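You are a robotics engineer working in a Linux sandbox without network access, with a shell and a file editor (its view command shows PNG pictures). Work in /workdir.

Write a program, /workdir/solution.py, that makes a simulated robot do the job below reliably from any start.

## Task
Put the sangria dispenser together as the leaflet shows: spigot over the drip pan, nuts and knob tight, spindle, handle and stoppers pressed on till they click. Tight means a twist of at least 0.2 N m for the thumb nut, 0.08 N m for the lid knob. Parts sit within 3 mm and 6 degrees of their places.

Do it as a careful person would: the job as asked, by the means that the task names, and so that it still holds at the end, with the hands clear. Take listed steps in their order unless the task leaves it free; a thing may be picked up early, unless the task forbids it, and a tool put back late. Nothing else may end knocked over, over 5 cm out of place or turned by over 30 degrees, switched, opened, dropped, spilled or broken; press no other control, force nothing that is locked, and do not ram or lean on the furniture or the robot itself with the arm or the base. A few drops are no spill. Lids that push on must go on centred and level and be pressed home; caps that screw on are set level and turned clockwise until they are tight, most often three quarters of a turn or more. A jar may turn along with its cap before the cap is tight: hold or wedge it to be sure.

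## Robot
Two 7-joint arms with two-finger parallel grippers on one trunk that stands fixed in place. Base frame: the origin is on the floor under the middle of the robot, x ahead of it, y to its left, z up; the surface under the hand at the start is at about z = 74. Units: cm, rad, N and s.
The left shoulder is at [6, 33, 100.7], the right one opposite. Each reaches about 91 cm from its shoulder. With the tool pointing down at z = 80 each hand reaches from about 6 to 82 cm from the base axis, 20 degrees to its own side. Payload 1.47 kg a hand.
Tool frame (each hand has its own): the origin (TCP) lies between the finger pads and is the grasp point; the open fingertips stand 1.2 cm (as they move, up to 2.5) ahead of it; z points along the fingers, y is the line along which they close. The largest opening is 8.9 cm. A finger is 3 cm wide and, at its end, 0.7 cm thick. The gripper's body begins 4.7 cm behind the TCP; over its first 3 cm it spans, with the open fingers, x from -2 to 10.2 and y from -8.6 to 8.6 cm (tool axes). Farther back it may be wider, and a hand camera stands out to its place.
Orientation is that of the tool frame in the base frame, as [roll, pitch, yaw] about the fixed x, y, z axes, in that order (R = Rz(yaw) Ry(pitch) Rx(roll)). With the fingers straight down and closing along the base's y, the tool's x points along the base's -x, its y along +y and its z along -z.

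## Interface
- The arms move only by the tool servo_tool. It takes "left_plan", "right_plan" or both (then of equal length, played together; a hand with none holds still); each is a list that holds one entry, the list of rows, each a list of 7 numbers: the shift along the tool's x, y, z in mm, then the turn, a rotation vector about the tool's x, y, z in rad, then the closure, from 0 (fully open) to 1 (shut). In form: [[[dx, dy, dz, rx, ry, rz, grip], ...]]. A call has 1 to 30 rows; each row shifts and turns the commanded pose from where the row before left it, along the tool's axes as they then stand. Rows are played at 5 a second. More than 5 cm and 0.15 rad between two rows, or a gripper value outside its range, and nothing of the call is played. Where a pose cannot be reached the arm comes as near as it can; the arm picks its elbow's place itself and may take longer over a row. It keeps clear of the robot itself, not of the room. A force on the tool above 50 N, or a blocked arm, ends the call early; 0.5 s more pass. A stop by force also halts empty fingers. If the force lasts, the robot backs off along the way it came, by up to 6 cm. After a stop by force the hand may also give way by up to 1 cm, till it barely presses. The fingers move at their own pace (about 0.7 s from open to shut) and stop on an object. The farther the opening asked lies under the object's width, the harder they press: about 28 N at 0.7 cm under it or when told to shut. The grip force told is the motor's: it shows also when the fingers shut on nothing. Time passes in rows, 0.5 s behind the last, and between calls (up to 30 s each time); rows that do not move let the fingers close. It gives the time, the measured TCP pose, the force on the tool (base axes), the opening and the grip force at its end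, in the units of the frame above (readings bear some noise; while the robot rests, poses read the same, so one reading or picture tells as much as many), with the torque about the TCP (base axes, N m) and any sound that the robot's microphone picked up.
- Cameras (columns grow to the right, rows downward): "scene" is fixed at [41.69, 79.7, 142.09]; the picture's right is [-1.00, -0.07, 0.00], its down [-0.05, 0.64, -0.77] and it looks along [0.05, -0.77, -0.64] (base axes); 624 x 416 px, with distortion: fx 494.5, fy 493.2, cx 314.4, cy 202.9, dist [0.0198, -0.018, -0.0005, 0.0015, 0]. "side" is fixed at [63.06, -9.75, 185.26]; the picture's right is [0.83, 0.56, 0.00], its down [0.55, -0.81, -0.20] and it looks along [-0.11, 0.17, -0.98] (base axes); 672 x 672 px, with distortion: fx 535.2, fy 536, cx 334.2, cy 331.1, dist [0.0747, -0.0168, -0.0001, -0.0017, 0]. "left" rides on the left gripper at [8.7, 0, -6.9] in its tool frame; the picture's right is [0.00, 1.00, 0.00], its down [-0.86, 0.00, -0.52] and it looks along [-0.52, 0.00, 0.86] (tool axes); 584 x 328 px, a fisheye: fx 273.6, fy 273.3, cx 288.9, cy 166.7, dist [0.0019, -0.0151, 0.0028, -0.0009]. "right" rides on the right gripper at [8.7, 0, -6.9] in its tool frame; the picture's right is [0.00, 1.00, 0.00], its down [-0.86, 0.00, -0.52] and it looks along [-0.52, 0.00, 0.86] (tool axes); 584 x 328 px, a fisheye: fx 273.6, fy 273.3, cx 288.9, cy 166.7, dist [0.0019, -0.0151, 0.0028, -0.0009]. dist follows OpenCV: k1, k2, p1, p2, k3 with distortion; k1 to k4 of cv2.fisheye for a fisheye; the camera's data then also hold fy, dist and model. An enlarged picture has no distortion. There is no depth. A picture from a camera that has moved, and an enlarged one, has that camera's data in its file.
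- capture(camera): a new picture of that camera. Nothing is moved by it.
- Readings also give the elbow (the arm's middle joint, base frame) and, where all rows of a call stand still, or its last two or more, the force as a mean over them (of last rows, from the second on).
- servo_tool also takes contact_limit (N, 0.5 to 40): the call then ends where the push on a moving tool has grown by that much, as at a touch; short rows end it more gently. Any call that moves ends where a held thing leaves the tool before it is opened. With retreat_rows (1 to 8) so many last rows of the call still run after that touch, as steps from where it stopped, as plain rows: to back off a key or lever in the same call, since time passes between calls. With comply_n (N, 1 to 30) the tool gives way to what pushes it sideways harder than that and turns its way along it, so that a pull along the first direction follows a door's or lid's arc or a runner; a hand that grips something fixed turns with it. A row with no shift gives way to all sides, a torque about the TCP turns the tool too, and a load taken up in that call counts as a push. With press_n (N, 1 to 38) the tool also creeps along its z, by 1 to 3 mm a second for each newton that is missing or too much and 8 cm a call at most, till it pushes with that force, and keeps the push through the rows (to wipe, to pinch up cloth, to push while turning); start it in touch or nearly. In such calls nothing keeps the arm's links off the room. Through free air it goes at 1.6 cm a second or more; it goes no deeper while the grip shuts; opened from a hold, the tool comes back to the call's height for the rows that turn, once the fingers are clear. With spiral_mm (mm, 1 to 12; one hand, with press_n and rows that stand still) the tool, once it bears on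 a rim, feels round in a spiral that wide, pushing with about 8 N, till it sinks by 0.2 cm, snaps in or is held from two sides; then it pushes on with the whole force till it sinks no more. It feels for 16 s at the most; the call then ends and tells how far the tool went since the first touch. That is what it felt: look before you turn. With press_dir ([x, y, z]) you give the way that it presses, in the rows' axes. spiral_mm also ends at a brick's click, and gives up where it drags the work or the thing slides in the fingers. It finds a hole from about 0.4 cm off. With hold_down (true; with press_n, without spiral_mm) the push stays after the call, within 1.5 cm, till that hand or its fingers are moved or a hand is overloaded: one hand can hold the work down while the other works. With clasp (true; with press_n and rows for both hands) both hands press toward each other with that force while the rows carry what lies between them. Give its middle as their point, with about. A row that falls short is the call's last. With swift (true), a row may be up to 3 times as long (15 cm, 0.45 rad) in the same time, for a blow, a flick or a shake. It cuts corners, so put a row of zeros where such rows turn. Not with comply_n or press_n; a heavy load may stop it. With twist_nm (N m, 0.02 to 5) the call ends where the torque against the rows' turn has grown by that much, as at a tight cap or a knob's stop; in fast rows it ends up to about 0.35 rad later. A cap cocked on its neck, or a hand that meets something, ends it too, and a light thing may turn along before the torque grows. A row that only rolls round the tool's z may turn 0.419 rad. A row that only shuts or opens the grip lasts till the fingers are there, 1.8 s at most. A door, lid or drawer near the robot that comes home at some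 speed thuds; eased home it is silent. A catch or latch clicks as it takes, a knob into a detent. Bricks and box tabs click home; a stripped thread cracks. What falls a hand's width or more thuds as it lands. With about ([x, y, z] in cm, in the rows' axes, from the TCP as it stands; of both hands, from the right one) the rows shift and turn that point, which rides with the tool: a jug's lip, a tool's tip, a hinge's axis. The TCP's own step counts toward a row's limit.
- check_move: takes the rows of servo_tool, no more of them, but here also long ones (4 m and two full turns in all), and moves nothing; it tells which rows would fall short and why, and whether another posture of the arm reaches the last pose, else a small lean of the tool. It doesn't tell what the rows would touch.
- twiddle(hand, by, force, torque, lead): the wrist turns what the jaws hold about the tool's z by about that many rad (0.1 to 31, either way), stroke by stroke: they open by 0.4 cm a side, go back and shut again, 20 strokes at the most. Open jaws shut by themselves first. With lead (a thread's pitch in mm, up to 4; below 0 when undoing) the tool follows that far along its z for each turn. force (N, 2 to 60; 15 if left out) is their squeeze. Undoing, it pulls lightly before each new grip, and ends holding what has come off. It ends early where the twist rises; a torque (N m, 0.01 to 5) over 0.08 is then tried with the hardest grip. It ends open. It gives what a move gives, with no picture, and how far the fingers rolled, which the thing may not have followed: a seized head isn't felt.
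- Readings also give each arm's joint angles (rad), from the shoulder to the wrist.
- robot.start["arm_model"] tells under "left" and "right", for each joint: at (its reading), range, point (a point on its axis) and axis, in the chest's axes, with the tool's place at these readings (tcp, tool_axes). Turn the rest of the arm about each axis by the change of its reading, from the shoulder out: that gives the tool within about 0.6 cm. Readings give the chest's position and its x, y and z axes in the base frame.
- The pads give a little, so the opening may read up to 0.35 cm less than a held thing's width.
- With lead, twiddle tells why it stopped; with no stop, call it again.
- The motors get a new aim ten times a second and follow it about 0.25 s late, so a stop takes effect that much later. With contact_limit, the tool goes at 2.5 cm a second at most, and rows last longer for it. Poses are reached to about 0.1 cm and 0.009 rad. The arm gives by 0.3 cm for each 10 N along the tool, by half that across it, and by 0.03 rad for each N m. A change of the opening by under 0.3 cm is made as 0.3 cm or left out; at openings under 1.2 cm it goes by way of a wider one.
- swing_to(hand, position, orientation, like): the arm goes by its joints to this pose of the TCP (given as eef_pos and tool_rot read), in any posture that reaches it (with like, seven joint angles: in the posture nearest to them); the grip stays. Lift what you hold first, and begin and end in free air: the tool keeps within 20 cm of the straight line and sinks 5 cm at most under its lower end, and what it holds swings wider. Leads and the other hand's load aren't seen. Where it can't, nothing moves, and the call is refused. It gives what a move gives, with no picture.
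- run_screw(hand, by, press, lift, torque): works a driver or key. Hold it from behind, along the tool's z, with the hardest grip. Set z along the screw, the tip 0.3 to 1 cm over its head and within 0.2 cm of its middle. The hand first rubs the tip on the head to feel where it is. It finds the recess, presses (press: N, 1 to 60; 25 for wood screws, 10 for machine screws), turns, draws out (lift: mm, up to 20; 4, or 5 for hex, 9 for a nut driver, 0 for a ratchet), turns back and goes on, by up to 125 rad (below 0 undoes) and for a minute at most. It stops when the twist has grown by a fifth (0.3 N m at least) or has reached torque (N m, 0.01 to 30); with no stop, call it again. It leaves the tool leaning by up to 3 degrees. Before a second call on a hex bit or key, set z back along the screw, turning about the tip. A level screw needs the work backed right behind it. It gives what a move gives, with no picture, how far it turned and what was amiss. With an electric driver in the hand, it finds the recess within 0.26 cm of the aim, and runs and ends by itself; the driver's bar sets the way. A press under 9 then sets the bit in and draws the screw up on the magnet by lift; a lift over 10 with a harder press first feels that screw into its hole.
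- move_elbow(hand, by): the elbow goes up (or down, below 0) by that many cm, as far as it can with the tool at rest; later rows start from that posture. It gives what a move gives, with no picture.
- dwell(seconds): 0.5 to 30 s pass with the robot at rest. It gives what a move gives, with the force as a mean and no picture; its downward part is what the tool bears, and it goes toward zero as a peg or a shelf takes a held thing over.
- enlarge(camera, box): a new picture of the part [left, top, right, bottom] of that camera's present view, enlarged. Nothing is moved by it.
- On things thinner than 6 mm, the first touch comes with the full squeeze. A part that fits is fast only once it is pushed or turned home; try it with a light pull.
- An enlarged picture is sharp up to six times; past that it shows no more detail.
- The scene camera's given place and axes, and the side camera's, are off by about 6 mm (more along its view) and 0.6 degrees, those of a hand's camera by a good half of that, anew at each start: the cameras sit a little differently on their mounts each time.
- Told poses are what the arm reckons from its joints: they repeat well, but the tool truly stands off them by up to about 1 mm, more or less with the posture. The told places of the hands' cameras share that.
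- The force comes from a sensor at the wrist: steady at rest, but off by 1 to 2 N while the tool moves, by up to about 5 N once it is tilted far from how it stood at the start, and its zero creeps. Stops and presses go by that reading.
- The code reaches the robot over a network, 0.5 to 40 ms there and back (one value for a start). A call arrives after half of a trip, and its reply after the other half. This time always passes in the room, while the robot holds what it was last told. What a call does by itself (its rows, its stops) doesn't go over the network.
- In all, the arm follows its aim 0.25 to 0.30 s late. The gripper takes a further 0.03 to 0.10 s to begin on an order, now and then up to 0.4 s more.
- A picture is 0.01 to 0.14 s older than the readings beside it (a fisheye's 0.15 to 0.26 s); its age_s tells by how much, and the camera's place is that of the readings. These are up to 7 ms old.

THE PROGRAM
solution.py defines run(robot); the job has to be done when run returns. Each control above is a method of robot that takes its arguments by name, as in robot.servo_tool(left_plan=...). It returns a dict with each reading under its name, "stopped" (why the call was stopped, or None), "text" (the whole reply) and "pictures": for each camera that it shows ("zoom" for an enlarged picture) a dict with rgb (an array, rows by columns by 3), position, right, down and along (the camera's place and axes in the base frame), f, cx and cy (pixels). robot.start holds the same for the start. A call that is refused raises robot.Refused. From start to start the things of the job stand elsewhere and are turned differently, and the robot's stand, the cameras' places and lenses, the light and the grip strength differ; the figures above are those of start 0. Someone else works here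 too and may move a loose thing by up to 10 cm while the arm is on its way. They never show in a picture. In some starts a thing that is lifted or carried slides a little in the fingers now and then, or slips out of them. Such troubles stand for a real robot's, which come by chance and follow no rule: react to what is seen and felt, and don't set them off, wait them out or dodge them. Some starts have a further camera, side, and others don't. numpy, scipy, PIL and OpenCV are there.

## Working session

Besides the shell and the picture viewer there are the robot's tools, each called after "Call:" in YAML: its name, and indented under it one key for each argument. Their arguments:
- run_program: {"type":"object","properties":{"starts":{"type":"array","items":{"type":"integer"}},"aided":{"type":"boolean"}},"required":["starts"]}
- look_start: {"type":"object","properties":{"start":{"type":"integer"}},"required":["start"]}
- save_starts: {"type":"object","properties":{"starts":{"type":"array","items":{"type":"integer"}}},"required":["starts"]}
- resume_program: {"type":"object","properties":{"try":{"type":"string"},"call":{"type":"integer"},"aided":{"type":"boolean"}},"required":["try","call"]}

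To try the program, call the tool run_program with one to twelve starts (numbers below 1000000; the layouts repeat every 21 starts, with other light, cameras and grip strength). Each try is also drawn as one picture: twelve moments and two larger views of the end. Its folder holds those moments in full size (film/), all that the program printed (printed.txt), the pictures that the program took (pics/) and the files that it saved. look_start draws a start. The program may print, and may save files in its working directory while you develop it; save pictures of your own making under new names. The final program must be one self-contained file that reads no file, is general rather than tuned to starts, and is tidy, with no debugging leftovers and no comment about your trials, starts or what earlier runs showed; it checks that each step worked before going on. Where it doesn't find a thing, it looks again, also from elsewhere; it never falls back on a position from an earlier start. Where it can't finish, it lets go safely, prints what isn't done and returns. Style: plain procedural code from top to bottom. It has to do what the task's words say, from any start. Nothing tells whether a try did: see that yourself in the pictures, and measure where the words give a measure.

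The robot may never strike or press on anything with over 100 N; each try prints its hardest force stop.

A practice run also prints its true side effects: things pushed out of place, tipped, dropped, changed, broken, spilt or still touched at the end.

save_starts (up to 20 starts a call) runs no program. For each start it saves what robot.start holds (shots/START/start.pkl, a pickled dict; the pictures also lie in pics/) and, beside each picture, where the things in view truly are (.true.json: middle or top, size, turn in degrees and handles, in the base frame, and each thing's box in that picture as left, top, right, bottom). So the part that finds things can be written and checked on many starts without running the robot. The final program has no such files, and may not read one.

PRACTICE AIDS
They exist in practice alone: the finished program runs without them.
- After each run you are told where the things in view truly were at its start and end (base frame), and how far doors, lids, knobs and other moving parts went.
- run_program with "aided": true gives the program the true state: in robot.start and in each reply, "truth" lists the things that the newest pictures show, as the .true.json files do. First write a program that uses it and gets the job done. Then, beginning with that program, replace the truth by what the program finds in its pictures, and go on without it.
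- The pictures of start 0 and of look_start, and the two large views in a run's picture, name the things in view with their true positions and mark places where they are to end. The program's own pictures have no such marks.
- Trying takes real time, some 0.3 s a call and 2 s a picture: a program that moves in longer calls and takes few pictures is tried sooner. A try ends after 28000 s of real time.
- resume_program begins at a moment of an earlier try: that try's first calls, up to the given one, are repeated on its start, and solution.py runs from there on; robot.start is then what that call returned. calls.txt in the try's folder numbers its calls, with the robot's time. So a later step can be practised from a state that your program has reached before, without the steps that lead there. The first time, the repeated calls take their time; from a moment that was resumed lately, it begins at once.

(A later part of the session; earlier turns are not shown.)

Call:
run_program:
  starts: [3,12,8,18,10,0]

```text
start 3: the program ran to its end; ended at 646 s after 387 calls; force stops 0; side effects: none; picture: runs/020_start3/film.png
truly, at the start (base frame, cm): dispenser base middle [48.4, 5.6, 81.1], turned 92.0 degrees; wooden leg middle [31.6, 25.2, 78.7], turned 50.0 degrees; wooden leg middle [72.7, 42.8, 78.7], turned 79.0 degrees; wooden leg middle [42.7, 41.4, 78.7], turned 138.0 degrees; wooden leg middle [60.3, 44.2, 78.7], turned -85.0 degrees; wooden shelf middle [43.5, 26.8, 74.7], turned -90.0 degrees; drip pan middle [34.9, -19.2, 74.8], turned -108.0 degrees; drip grate middle [45.4, -18.7, 74.8], turned 117.0 degrees; dispenser jar middle [63.2, 26.5, 82.0], turned 92.0 degrees; ice tube middle [72.3, -18.4, 80.1], turned -78.0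 degrees; fruit basket middle [65.9, -24.9, 80.1], turned -177.0 degrees; wooden lid middle [73.2, -6.2, 75.5], turned -75.0 degrees; thumb nut middle [32.5, 5.8, 74.7], turned 109.0 degrees; thumb nut middle [36.5, -28.6, 74.7], turned 136.0 degrees; thumb nut middle [54.2, -21.0, 74.7], turned -117.0 degrees; thumb nut middle [43.0, -8.5, 74.7], turned -38.0 degrees
truly, at the end (base frame, cm): dispenser base middle [48.4, 5.6, 81.1], turned 92.0 degrees; wooden leg middle [51.0, 12.3, 80.5], turned 16.0 degrees; wooden leg middle [37.8, 11.9, 80.5], turned 6.0 degrees; wooden leg middle [38.2, -1.2, 80.5], turned 79.0 degrees; wooden leg middle [51.3, -0.9, 80.5], turned -144.0 degrees; wooden shelf middle [44.6, 5.5, 86.0], turned -88.0 degrees; drip pan middle [34.9, -19.2, 74.8], turned -108.0 degrees; drip grate middle [45.4, -18.7, 74.8], turned 117.0 degrees; dispenser jar middle [63.2, 26.5, 82.0], turned 92.0 degrees; ice tube middle [72.3, -18.4, 80.1], turned -78.0 degrees; fruit basket middle [65.9, -24.9, 80.1], turned -177.0 degrees; wooden lid middle [73.2, -6.2, 75.5], turned -75.0 degrees; thumb nut middle [32.5, 5.8, 74.7], turned 109.0 degrees; thumb nut middle [51.4, -0.9, 87.4], turned 138.0 degrees; thumb nut middle [51.0, 12.3, 87.4], turned -125.0 degrees; thumb nut middle [43.0, -8.5, 74.7], turned -38.0 degrees

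start 12: the program ran to its end; ended at 605 s after 367 calls; force stops 0; side effects: none; picture: runs/020_start12/film.png
truly, at the start (base frame, cm): dispenser base middle [52.4, 6.3, 81.1], turned -91.0 degrees; wooden leg middle [33.5, 12.6, 78.7], turned 24.0 degrees; wooden leg middle [51.5, 39.6, 78.7], turned -72.0 degrees; wooden leg middle [38.2, 39.4, 78.7], turned 96.0 degrees; wooden leg middle [44.9, 40.7, 78.7], turned 77.0 degrees; wooden shelf middle [43.5, 26.8, 74.7], turned -90.0 degrees; drip pan middle [36.7, -11.8, 74.8], turned -96.0 degrees; drip grate middle [48.4, -14.9, 74.8], turned -60.0 degrees; dispenser jar middle [64.3, 23.3, 82.0], turned -87.0 degrees; ice tube middle [69.5, -0.6, 80.1], turned 95.0 degrees; fruit basket middle [70.5, -11.4, 80.1], turned -72.0 degrees; wooden lid middle [85.6, -5.3, 75.5], turned 0.0 degrees; thumb nut middle [32.3, -21.0, 74.7], turned -14.0 degrees; thumb nut middle [35.2, 5.1, 74.7], turned -124.0 degrees; thumb nut middle [39.9, -23.0, 74.7], turned -95.0 degrees; thumb nut middle [59.0, -16.8, 74.7], turned -5.0 degrees
truly, at the end (base frame, cm): dispenser base middle [52.4, 6.3, 81.1], turned -91.0 degrees; wooden leg middle [62.8, -0.4, 80.5], turned -7.0 degrees; wooden leg middle [62.9, 12.8, 80.5], turned -164.0 degrees; wooden leg middle [49.5, -0.2, 80.5], turned 51.0 degrees; wooden leg middle [49.7, 13.0, 80.5], turned 30.0 degrees; wooden shelf middle [56.3, 6.2, 86.0], turned -91.0 degrees; drip pan middle [36.7, -11.8, 74.8], turned -96.0 degrees; drip grate middle [48.4, -14.9, 74.8], turned -60.0 degrees; dispenser jar middle [53.5, 6.2, 93.9], turned -90.0 degrees; ice tube middle [69.5, -0.6, 80.1], turned 95.0 degrees; fruit basket middle [70.5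, -11.4, 80.1], turned -72.0 degrees; wooden lid middle [85.6, -5.3, 75.5], turned 0.0 degrees; thumb nut middle [32.3, -21.0, 74.7], turned -14.0 degrees; thumb nut middle [35.2, 5.1, 74.7], turned -124.0 degrees; thumb nut middle [39.9, -23.0, 74.7], turned -95.0 degrees; thumb nut middle [59.0, -16.8, 74.7], turned -5.0 degrees
13 the right arm fell short
14 the right arm fell short

start 8: the program ran to its end; ended at 655 s after 402 calls; force stops 0; side effects: none; picture: runs/020_start8/film.png
truly, at the start (base frame, cm): dispenser base middle [54.6, -3.1, 81.1], turned -92.0 degrees; wooden leg middle [33.6, 30.1, 78.7], turned -91.0 degrees; wooden leg middle [53.5, 33.1, 78.7], turned -49.0 degrees; wooden leg middle [35.0, -1.5, 78.7], turned 12.0 degrees; wooden leg middle [72.8, 28.9, 78.7], turned -16.0 degrees; wooden shelf middle [44.9, 16.7, 74.7], turned -85.0 degrees; drip pan middle [37.7, -20.7, 74.8], turned 24.0 degrees; drip grate middle [51.6, -24.3, 74.8], turned -83.0 degrees; dispenser jar middle [66.9, 16.5, 82.0], turned -82.0 degrees; ice tube middle [66.6, -30.7, 80.1], turned 165.0 degrees; fruit basket middle [63.2, -19.8, 80.1], turned -120.0 degrees; wooden lid middle [82.8, -20.4, 75.5], turned 136.0 degrees; thumb nut middle [41.8, -33.9, 74.7], turned 144.0 degrees; thumb nut middle [30.9, -43.2, 74.7], turned 149.0 degrees; thumb nut middle [65.0, -42.5, 74.7], turned -114.0 degrees; thumb nut middle [35.5, -30.8, 74.7], turned 9.0 degrees
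truly, at the end (base frame, cm): dispenser base middle [54.6, -3.1, 81.1], turned -91.0 degrees; wooden leg middle [52.0, 3.6, 80.5], turned -109.0 degrees; wooden leg middle [65.1, 3.3, 80.5], turned -82.0 degrees; wooden leg middle [64.8, -9.9, 80.5], turned -4.0 degrees; wooden leg middle [51.6, -9.6, 80.5], turned -98.0 degrees; wooden shelf middle [58.4, -3.1, 86.0], turned -91.0 degrees; drip pan middle [37.7, -20.7, 74.8], turned 24.0 degrees; drip grate middle [51.6, -24.3, 74.8], turned -83.0 degrees; dispenser jar middle [55.6, -3.2, 93.9], turned -90.0 degrees; ice tube middle [66.6, -30.7, 80.1], turned 165.0 degrees; fruit basket middle [63.2, -19.8, 80.1], turned -120.0 degrees; wooden lid middle [82.8, -20.4, 75.5], turned 136.0 degrees; thumb nut middle [41.8, -33.9, 74.7], turned 144.0 degrees; thumb nut middle [30.9, -43.2, 74.7], turned 149.0 degrees; thumb nut middle [65.0, -42.5, 74.7], turned -114.0 degrees; thumb nut middle [35.5, -30.8, 74.7], turned 9.0 degrees
13 the right arm fell short
14 the right arm fell short

start 18: the program ran to its end; ended at 641 s after 406 calls; force stops 0; side effects: none; picture: runs/020_start18/film.png
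truly, at the start (base frame, cm): dispenser base middle [59.9, -3.9, 81.1], turned -93.0 degrees; wooden leg middle [51.0, 35.3, 78.7], turned -134.0 degrees; wooden leg middle [37.6, 34.4, 78.7], turned -172.0 degrees; wooden leg middle [65.0, 33.6, 78.7], turned 27.0 degrees; wooden leg middle [77.4, 7.6, 78.7], turned 70.0 degrees; wooden shelf middle [48.3, 20.9, 74.7], turned -103.0 degrees; drip pan middle [41.5, -22.5, 74.8], turned -71.0 degrees; drip grate middle [53.8, -17.6, 74.8], turned 178.0 degrees; dispenser jar middle [70.1, 18.6, 82.0], turned -99.0 degrees; ice tube middle [76.1, -24.7, 80.1], turned -159.0 degrees; fruit basket middle [72.7, -33.5, 80.1], turned -158.0 degrees; wooden lid middle [87.5, -19.3, 75.5], turned 96.0 degrees; thumb nut middle [58.9, -30.8, 74.7], turned 128.0 degrees; thumb nut middle [51.9, -33.2, 74.7], turned -6.0 degrees; thumb nut middle [40.1, -11.8, 74.7], turned 0.0 degrees; thumb nut middle [54.3, -39.9, 74.7], turned 49.0 degrees
truly, at the end (base frame, cm): dispenser base middle [53.4, -3.6, 81.1], turned -92.0 degrees; wooden leg middle [51.0, 35.3, 78.7], turned -134.0 degrees; wooden leg middle [37.6, 34.4, 78.7], turned -172.0 degrees; wooden leg middle [65.0, 33.6, 78.7], turned 27.0 degrees; wooden leg middle [77.4, 7.6, 78.7], turned 70.0 degrees; wooden shelf middle [48.3, 20.9, 74.7], turned -103.0 degrees; drip pan middle [45.4, -3.3, 76.1], turned -92.0 degrees; drip grate middle [45.4, -3.4, 76.5], turned 88.0 degrees; dispenser jar middle [70.1, 18.6, 82.0], turned -99.0 degrees; ice tube middle [76.1, -24.7, 80.1], turned -159.0 degrees; fruit basket middle [72.7, -33.5, 80.1], turned -158.0 degrees; wooden lid middle [43.6, -22.5, 75.5], turned 23.0 degrees; thumb nut middle [58.9, -30.8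, 74.7], turned 128.0 degrees; thumb nut middle [51.9, -33.2, 74.7], turned -6.0 degrees; thumb nut middle [38.9, 10.4, 74.7], turned 45.0 degrees; thumb nut middle [54.3, -39.9, 74.7], turned 49.0 degrees

start 10: the program ran to its end; ended at 550 s after 337 calls; force stops 0; side effects: none; picture: runs/020_start10/film.png
truly, at the start (base frame, cm): dispenser base middle [35.3, -6.2, 81.1], turned -79.0 degrees; wooden leg middle [55.7, 26.2, 78.7], turned -163.0 degrees; wooden leg middle [57.6, 31.7, 78.7], turned 21.0 degrees; wooden leg middle [62.4, 30.4, 78.7], turned 171.0 degrees; wooden leg middle [65.2, 25.2, 78.7], turned 78.0 degrees; wooden shelf middle [32.6, 16.7, 74.7], turned -91.0 degrees; drip pan middle [25.0, -24.4, 74.8], turned -133.0 degrees; drip grate middle [45.7, -28.8, 74.8], turned -139.0 degrees; dispenser jar middle [56.5, 13.3, 82.0], turned -82.0 degrees; ice tube middle [37.5, -39.2, 80.1], turned 171.0 degrees; fruit basket middle [54.5, -38.7, 80.1], turned -90.0 degrees; wooden lid middle [63.8, -19.1, 75.5], turned 69.0 degrees; thumb nut middle [34.8, -28.3, 74.7], turned 68.0 degrees; thumb nut middle [24.3, -38.1, 74.7], turned -123.0 degrees; thumb nut middle [34.2, -21.7, 74.7], turned -43.0 degrees; thumb nut middle [27.8, -33.1, 74.7], turned -86.0 degrees
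truly, at the end (base frame, cm): dispenser base middle [35.3, -6.2, 81.1], turned -79.0 degrees; wooden leg middle [55.7, 26.2, 78.7], turned -163.0 degrees; wooden leg middle [57.6, 31.7, 78.7], turned 21.0 degrees; wooden leg middle [62.4, 30.4, 78.7], turned 171.0 degrees; wooden leg middle [65.2, 25.2, 78.7], turned 78.0 degrees; wooden shelf middle [32.6, 16.7, 74.7], turned -91.0 degrees; drip pan middle [27.4, -7.8, 76.1], turned -79.0 degrees; drip grate middle [27.4, -7.9, 76.5], turned -79.0 degrees; dispenser jar middle [56.5, 13.4, 82.0], turned -82.0 degrees; ice tube middle [59.0, 16.5, 81.4], turned 160.0 degrees; fruit basket middle [59.7, 11.0, 81.4], turned 8.0 degrees; wooden lid middle [63.8, -19.1, 75.5], turned 69.0 degrees; thumb nut middle [34.8, -28.3, 74.7], turned 68.0 degrees; thumb nut middle [24.3, -38.1, 74.7], turned -123.0 degrees; thumb nut middle [34.2, -21.7, 74.7], turned -43.0 degrees; thumb nut middle [27.8, -33.1, 74.7], turned -86.0 degrees

start 0: the program ran to its end; ended at 670 s after 388 calls; force stops 0; side effects: none; picture: runs/020_start0/film.png
truly, at the start (base frame, cm): dispenser base middle [52.8, 0.8, 81.1], turned -90.0 degrees; wooden leg middle [40.8, 40.4, 78.7], turned 0.0 degrees; wooden leg middle [58.4, 35.0, 78.7], turned -16.0 degrees; wooden leg middle [52.0, 38.6, 78.7], turned 151.0 degrees; wooden leg middle [40.7, 34.6, 78.7], turned 6.0 degrees; wooden shelf middle [43.6, 19.5, 74.7], turned -89.0 degrees; drip pan middle [34.5, -13.6, 74.8], turned -87.0 degrees; drip grate middle [51.8, -26.2, 74.8], turned 89.0 degrees; dispenser jar middle [66.3, 20.6, 82.0], turned 176.0 degrees; ice tube middle [68.8, -27.2, 80.1], turned 48.0 degrees; fruit basket middle [57.7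, -39.0, 80.1], turned 8.0 degrees; wooden lid middle [77.0, -13.5, 75.5], turned -74.0 degrees; thumb nut middle [63.2, -15.3, 74.7], turned 114.0 degrees; thumb nut middle [33.2, -37.4, 74.7], turned -61.0 degrees; thumb nut middle [43.2, -29.1, 74.7], turned 165.0 degrees; thumb nut middle [59.0, -29.6, 74.7], turned 29.0 degrees
truly, at the end (base frame, cm): dispenser base middle [52.8, 0.8, 81.1], turned -90.0 degrees; wooden leg middle [40.8, 40.4, 78.7], turned 0.0 degrees; wooden leg middle [58.4, 35.0, 78.7], turned -16.0 degrees; wooden leg middle [52.0, 38.6, 78.7], turned 151.0 degrees; wooden leg middle [40.7, 34.6, 78.7], turned 6.0 degrees; wooden shelf middle [43.6, 19.5, 74.7], turned -89.0 degrees; drip pan middle [34.5, -13.6, 74.8], turned -87.0 degrees; drip grate middle [51.8, -26.2, 74.8], turned 89.0 degrees; dispenser jar middle [66.4, 20.6, 82.0], turned 176.0 degrees; ice tube middle [69.0, 17.6, 81.4], turned 118.0 degrees; fruit basket middle [63.4, 18.0, 81.4], turned 85.0 degrees; wooden lid middle [66.2, 17.8, 90.7], turned -10.0 degrees; thumb nut middle [63.2, -15.3, 74.7], turned 114.0 degrees; thumb nut middle [33.2, -37.4, 74.7], turned -61.0 degrees; thumb nut middle [43.2, -29.1, 74.7], turned 165.0 degrees; thumb nut middle [59.0, -29.6, 74.7], turned 29.0 degrees
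```

```bash
cd /workdir; wc -l src/*.py; cat tmp/top.txt | head -20
```

```text
   77 src/a_head.py
   71 src/b_kin.py
  141 src/c_parts.py
  303 src/d_vision.py
   83 src/e_hand.py
  239 src/f_move.py
  121 src/g_survey.py
  237 src/h_plan.py
  254 src/i_skills.py
  183 src/y_steps.py
   93 src/z_run.py
 1802 total
 5253 root      20   0       0      0      0 I   0.0   0.0   0:00.02 kworker/1+
 5254 agent     20   0   20368  16712   8804 S   0.0   0.4   0:00.42 python3.13
 5255 agent     20   0    5260   4160   3652 S   0.0   0.1   0:00.00 sh
 5256 agent     20   0    7696   3204   2820 S   0.0   0.1   0:00.00 timeout
 5271 agent     20   0    5260   4140   3628 S   0.0   0.1   0:00.00 sh
 5272 agent     20   0    7696   3192   2812 S   0.0   0.1   0:00.00 timeout
 5275 agent     20   0    5260   4200   3692 S   0.0   0.1   0:00.00 sh
 5276 agent     20   0    7696   3216   2836 S   0.0   0.1   0:00.00 timeout
 5277 agent     20   0  697980 320484  54596 S   0.0   7.9   1:06.42 python3.13
 5278 agent     20   0   20028  16456   8804 S   0.0   0.4   0:00.42 python3.13
 5279 agent     20   0    5260   4244   3732 S   0.0   0.1   0:00.00 sh
 5280 agent     20   0    7696   3204   2828 S   0.0   0.1   0:00.00 timeout
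 5281 agent     20   0  690660 313260  54556 S   0.0   7.7   0:59.63 python3.13
 5290 agent     20   0   19948  16288   8804 S   0.0   0.4   0:00.37 python3.13
```

```bash
cd /workdir; cat src/a_head.py src/b_kin.py src/c_parts.py
```

```text
"""Assembles the sangria dispenser in the order of its leaflet.

Lengths are in cm and poses are 4 x 4 matrices in the base frame. The parts are found by fitting
their edges to the hand cameras' pictures, and every move is planned against a model of the table.
"""
import cv2
import numpy as np
from scipy import ndimage
from scipy.spatial.distance import cdist
from scipy.spatial.transform import Rotation

HANDS = ("left", "right")
TABLE = 74.0
UP = np.array([0.0, 0.0, 1.0])
OPEN = 8.87
STRETCHED = 0.5  # the elbow joint, where the arm is all but straight

state = {}


class Trouble(Exception):
    """Something did not go as planned."""


# ---------------------------------------------------------------- poses

def unit(v):
    return v / np.maximum(np.linalg.norm(v, axis=-1, keepdims=True), 1e-9)


def frame(position=(0, 0, 0), turn=(0, 0, 0)):
    """The pose at a position, turned by a rotation vector."""
    pose = np.eye(4)
    pose[:3, :3] = cv2.Rodrigues(np.array(turn, float))[0]
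    pose[:3, 3] = position
    return pose


def spin(angle):
    return frame(turn=(0, 0, angle))


def shifted(pose, by):
    pose = np.array(pose)
    pose[..., :3, 3] += by
    return pose


def inverse(pose):
    return np.linalg.inv(pose)


def apply(pose, points):
    return np.asarray(points, float) @ np.swapaxes(pose[..., :3, :3], -1, -2) + (
        pose[..., None, :3, 3] if np.ndim(points) > 1 else pose[..., :3, 3])


def rotvec(pose):
    return Rotation.from_matrix(pose[..., :3, :3]).as_rotvec()


def wrap(angle):
    return (angle + np.pi) % (2 * np.pi) - np.pi


def yaw_of(pose):
    return np.arctan2(pose[1, 0] - pose[0, 1], pose[0, 0] + pose[1, 1])


def level(pose):
    """The same pose, set exactly upright."""
    return shifted(spin(yaw_of(pose)), pose[:3, 3])


def pointing(heading, lean):
    """A tool that points down, its camera toward the heading, the fingers leaning that way."""
    return spin(heading) @ frame(turn=(0, -lean, 0)) @ np.diag([1.0, -1.0, -1.0, 1.0])


# ---------------------------------------------------------------- the arms

def read_arms(start):
    """Keeps each arm's joints as twists in the base frame, and its camera's lens."""
    chest = frame(start["chest position"])
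    chest[:3, :3] = np.array(start["chest axes"]).T
    for hand in HANDS:
        model = start["arm_model"][hand]
        axes = unit(np.array(model["axis"]) @ chest[:3, :3].T)
        points = apply(chest, model["point"])
        twists = np.zeros((7, 4, 4))
        twists[:, :3, :3] = np.cross(np.eye(3), axes[:, None])
        twists[:, :3, 3] = np.cross(points, axes)
        tool = frame(model["tcp"])
        tool[:3, :3] = Rotation.from_matrix(np.array(model["tool_axes"]).T).as_matrix()
        state[hand] = dict(at=np.array(model["at"]), range=np.array(model["range"]), axes=axes, points=points,
                           twists=twists, tool=chest @ tool, grip=0.0, held=None, mount=np.zeros(6),
                           lens=start["pictures"][hand])


def links(hand, joints):
    """How each link has moved from the model's posture, and the tool's pose."""
    arm = state[hand]
    turn = (np.asarray(joints) - arm["at"])[..., None, None]
    moved = np.eye(4) + np.sin(turn) * arm["twists"] + (1 - np.cos(turn)) * (arm["twists"] @ arm["twists"])
    for i in range(1, 7):
        moved[..., i, :, :] = moved[..., i - 1, :, :] @ moved[..., i, :, :]
    return moved, moved[..., 6, :, :] @ arm["tool"]


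def solve(hand, poses, seed=None):
    """Elbow-up joint angles for many tool poses, and each posture's room to its limits (rad)."""
    arm = state[hand]
    poses = np.reshape(poses, (-1, 4, 4))
    joints = np.tile([0.0, 0.2, 0.0, 1.7, 0.0, 1.2, 0.0] if seed is None else np.zeros(7), (len(poses), 1))
    if seed is None:
        aim = poses[:, :3, 3] - 20 * poses[:, :3, 2] - arm["points"][0]
        joints[:, 0] = np.arctan2(aim[:, 1], aim[:, 0]) * np.sign(arm["axes"][0, 2])
        moved, tool = links(hand, joints)
        roll = np.swapaxes(tool[:, :3, :3], 1, 2) @ poses[:, :3, :3]
        joints[:, 6] = np.arctan2(roll[:, 1, 0] - roll[:, 0, 1], roll[:, 0, 0] + roll[:, 1, 1]) * roll_sign(hand)
    else:
        joints += seed
    free = np.array([1, 1, 0, 1, 1, 1, 1])
    busy = np.arange(len(poses))
    for _ in range(25):
        moved, tool = links(hand, joints[busy])
        miss = np.hstack([(poses[busy, :3, 3] - tool[:, :3, 3]) / 30,
                          rotvec(poses[busy] @ np.swapaxes(tool * [1, 1, 1, 0], 1, 2))])
        off = np.abs(miss).max(1) > 1e-3
        busy, moved, tool, miss = busy[off], moved[off], tool[off], miss[off]
        if not len(busy):
            break
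        axes = np.einsum("njab,jb->nja", moved[..., :3, :3], arm["axes"])
        points = np.einsum("njab,jb->nja", moved[..., :3, :3], arm["points"]) + moved[..., :3, 3]
        slope = np.concatenate([np.cross(axes, tool[:, None, :3, 3] - points) / 30, axes], 2) * free[:, None]
        step = (slope @ np.linalg.solve(np.swapaxes(slope, 1, 2) @ slope + 1e-3 * np.eye(6), miss[..., None]))[..., 0]
        joints[busy] += step / np.maximum(1, np.abs(step).max(1, keepdims=True) / 0.5)
        joints[:, 3] = np.maximum(joints[:, 3], STRETCHED)
    if seed is None:
        joints[:, 6] = wrap(joints[:, 6])
    room = np.minimum(joints - arm["range"][:, 0], arm["range"][:, 1] - joints).min(1)
    room = np.minimum(room, np.minimum(joints[:, 3] - STRETCHED, joints[:, 5]))
    room[busy] = -1
    return joints, room


def roll_sign(hand):
    return np.sign(state[hand]["axes"][6] @ state[hand]["tool"][:3, 2])


# ---------------------------------------------------------------- the parts' shapes

def disc(low, high, radius, hole=0.0, x=0.0, y=0.0, flare=0.0):
    """An upright cylinder, with a hole along its axis or widening upward by flare."""
    return [x, y, low, high, radius, radius, radius, hole, flare]


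def slab(low, high, half_x, half_y, corner=0.0, hole=0.0, x=0.0, y=0.0):
    return [x, y, low, high, half_x, half_y, corner, hole, 0.0]


def lying(length, height, slope=0.0):
    """The rest of a part on its side: its origin at a height, its axis rising by slope."""
    return frame((-length / 2, 0, height), (0, np.pi / 2 - slope, 0))


def inverted(height):
    return frame((0, 0, height), (0, np.pi, 0))


STANDING = np.eye(4)
CORNERS = [(6.6, 6.6), (6.6, -6.6), (-6.6, 6.6), (-6.6, -6.6)]
STAND_X = -3.75
SPIGOT_X = 10.5

# Each kind has its origin at the middle of its underside. solids are opaque and show their edges,
# marks only show their top edges, and bulk is only kept clear of. fold is its symmetry about z
# (0: round), and rests are the ways it may lie on the table, the usual one first.
KINDS = {
    "table": dict(solids=[], marks=[slab(-0.2, 0, 32.3, 41.4)], colour="pale", fold=2, sway=0.15),
    "leaflet": dict(solids=[slab(-0.3, 0, 14.85, 21, x=14.85)], bulk=[slab(-12, 0, 15.5, 21.3, x=14.3)],
                    marks=[slab(0, 0, 4.3, 4, x=x, y=y) for x in (4.9, 13.5, 22.1) for y in (-16, -8, 0, 8, 16)],
                    colour=None, fold=1, sway=0.04, rests=[frame((0, 0, 0.75), (0, -1.178, 0))]),
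    "base": dict(solids=[slab(0, 1.8, 12.25, 8.5)] + [disc(1.8, 14.2, 0.4, x=STAND_X + x, y=y) for x, y in CORNERS],
                 marks=[slab(0, 1.8, 2.9, 5.12, x=8.05)], colour="grey", fold=1),
    "shelf": dict(solids=[slab(0, 1.4, 8.5, 8.5, hole=5.6)],
                  marks=[disc(0, 1.4, 0.47, x=x, y=y) for x, y in CORNERS], colour="wood", fold=4),
    "lid": dict(solids=[disc(0, 0.8, 5.5), disc(0.8, 1.8, 6.4), disc(1.8, 2.95, 0.4)], colour="wood", fold=0),
    "basket": dict(solids=[disc(0, 12.2, 2.2, 1.9)], colour="red", fold=0, rests=[STANDING, lying(12.2, 2.2)]),
    "leg": dict(solids=[disc(0, 9.5, 1.3, 0.52)], colour="wood", fold=0, rests=[STANDING, lying(9.5, 1.3)]),
    "blue stopper": dict(solids=[disc(0, 0.8, 1.77), disc(0.8, 1.88, 2.2)], colour="blue", fold=0,
                         rests=[STANDING, inverted(2.0), lying(2, 1.8, 0.3)]),
    "red stopper": dict(solids=[disc(0, 0.8, 1.77), disc(0.8, 1.88, 2.2)], colour="red", fold=0,
                        rests=[STANDING, inverted(2.0), lying(2, 1.8, 0.3)]),
    "ice tube": dict(solids=[disc(0, 12.2, 2.2, 1.9)], colour="steel", fold=0, rests=[STANDING, lying(12.2, 2.2)]),
    "pan": dict(solids=[slab(0, 1.6, 2.8, 5.0, 0.6)], marks=[slab(0, 1.6, 2.55, 4.75, 0.35)], colour="black", fold=2),
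    "nut": dict(solids=[disc(0, 0.42, 0.8, 0.41), disc(0.42, 1.34, 1.38, 0.44)], colour="brass", fold=0,
                rests=[STANDING, lying(1.4, 1.38)]),
    "knob": dict(solids=[disc(0, 1.85, 1.07), disc(1.85, 2.85, 1.58)], colour="black", fold=0,
                 rests=[STANDING, inverted(3.0), lying(3, 1.03, 0.28)]),
    "grate": dict(solids=[slab(0, 1.6, 2.4, 4.6)],
                  marks=[slab(0, 1.6, 2.2, 0.46, y=1.125 * (i - 3.5)) for i in range(8)], colour="steel", fold=2),
    "handle": dict(solids=[disc(0, 1.03, 0.88), disc(1.03, 3.65, 0.9, flare=0.16)], colour="black", fold=0,
                   rests=[lying(3.65, 0.88, 0.05), STANDING]),
    "jar": dict(solids=[disc(2.4, 4.4, 1.4, 0.92, x=SPIGOT_X)],
                marks=[disc(0, 16, 6.2), disc(0, 16, 5.7), disc(0, 0.8, 6.2), slab(0, 3.4, 1.2, 0.8, x=8.0)]
                + [disc(0, 2.05, r, y=y) for r in (2.3, 2.55) for y in (-2.75, 2.75)],
                bulk=[disc(0.8, 16, 6.2, 5.7), disc(0, 2.05, 5.5), slab(2.2, 4.6, 1.5, 1.0, x=7.6),
                      disc(0.8, 2.4, 0.7, x=SPIGOT_X)], colour=None, fold=1),
    "spindle": dict(solids=[disc(0, 1.8, 0.8), disc(1.8, 2.63, 1.2), disc(2.63, 3.6, 0.24)], colour="steel", fold=0,
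                    rests=[lying(3.6, 0.72, 0.25), STANDING]),
}


def outline(shape, radius=None):
    """The corners of a shape's section, counterclockwise; with radius, those of its hole."""
    x, y, _, _, half_x, half_y, corner = shape[:7]
    if radius:
        half_x = half_y = corner = radius
    angle = (np.linspace(0, 1, 13) + np.arange(4)[:, None]) * np.pi / 2
    middles = np.array([[1, 1], [-1, 1], [-1, -1], [1, -1]]) * [half_x - corner, half_y - corner] + [x, y]
    return (middles[:, None] + corner * np.stack([np.cos(angle), np.sin(angle)], -1)).reshape(-1, 2)


def at_height(points, z):
    return np.column_stack([points, np.full(len(points), z)])


def along(corners, spacing):
    """Evenly spaced points on a line through corners, and its direction at each."""
    steps = np.diff(corners, axis=0)
    run = np.r_[0, np.cumsum(np.linalg.norm(steps, axis=1))]
    count = max(2, int(run[-1] / spacing))
    marks = (np.arange(count) + 0.5) / count * run[-1]
    index = np.searchsorted(run, marks) - 1
    return corners[index] + unit(steps[index]) * (marks - run[index])[:, None], unit(steps[index])


def rims(shape):
    """The lower and the upper outline of a solid."""
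    return at_height(outline(shape), shape[2]), at_height(outline(shape, shape[8] and shape[4] + shape[8]), shape[3])


def edges(kind, eye, spacing):
    """Points on the edges that a part may show to an eye, and their directions, in its own frame."""
    loops = [rims(shape)[1] for shape in KINDS[kind].get("marks", [])]
    lines = []
    for shape in KINDS[kind]["solids"]:
        low, high = rims(shape)
        loops += [low, high] + ([at_height(outline(shape, shape[7]), shape[3])] if shape[7] else [])
        bearing = np.angle((low[:, :2] - eye[:2]) @ [1, 1j] / ((shape[:2] - eye[:2]) @ [1, 1j] + 1e-9))
        if np.ptp(bearing) < 2.5:
            lines += [np.array([low[i], high[i]]) for i in (bearing.argmin(), bearing.argmax())]
    pieces = [along(line, spacing) for line in lines + [np.vstack([loop, loop[:1]]) for loop in loops]]
    return np.vstack([p[0] for p in pieces]), np.vstack([p[1] for p in pieces])


def new_part(kind, pose):
    return dict(kind=kind, pose=pose, on=None, at=np.eye(4), lost=False, judged=False)


def solids_of(parts, keys=("solids", "bulk")):
    """The shapes of some parts, each with the pose that it stands in."""
    return [(part["pose"], shape) for part in parts for key in keys for shape in KINDS[part["kind"]].get(key, [])]


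def distance(points, solids, within=5.0):
    """How far each point is from the nearest solid (below 0: inside it), up to within."""
    flat = np.reshape(points, (-1, 3))
    nearest = np.full(len(flat), within)
    bounds = flat.min(0, initial=1e9), flat.max(0, initial=-1e9)
    for pose, (x, y, low, high, half_x, half_y, corner, hole, flare) in solids:
        middle = pose[:3] @ [x, y, (low + high) / 2, 1]
        size = np.abs(pose[:3, :3]) @ [half_x, half_y, (high - low) / 2] + within
        if (middle + size < bounds[0]).any() or (middle - size > bounds[1]).any():
            continue
        local = (flat - middle) @ pose[:3, :3]
        near = np.flatnonzero((np.abs(local) < np.array([half_x, half_y, (high - low) / 2]) + within).all(1))
        u, v, w = local[near].T
        a, b = np.abs(u) - half_x + corner, np.abs(v) - half_y + corner
        side = np.hypot(np.maximum(a, 0), np.maximum(b, 0)) + np.minimum(np.maximum(a, b), 0) - corner
        if flare:
            side -= flare * np.clip(0.5 + w / (high - low), 0, 1)
        w = np.abs(w) - (high - low) / 2
        if hole:
            side = np.maximum(side, hole - np.hypot(u, v))
        gap = np.hypot(np.maximum(side, 0), np.maximum(w, 0)) + np.minimum(np.maximum(side, w), 0)
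        nearest[near] = np.minimum(nearest[near], gap)
    return nearest.reshape(np.shape(points)[:-1])
```

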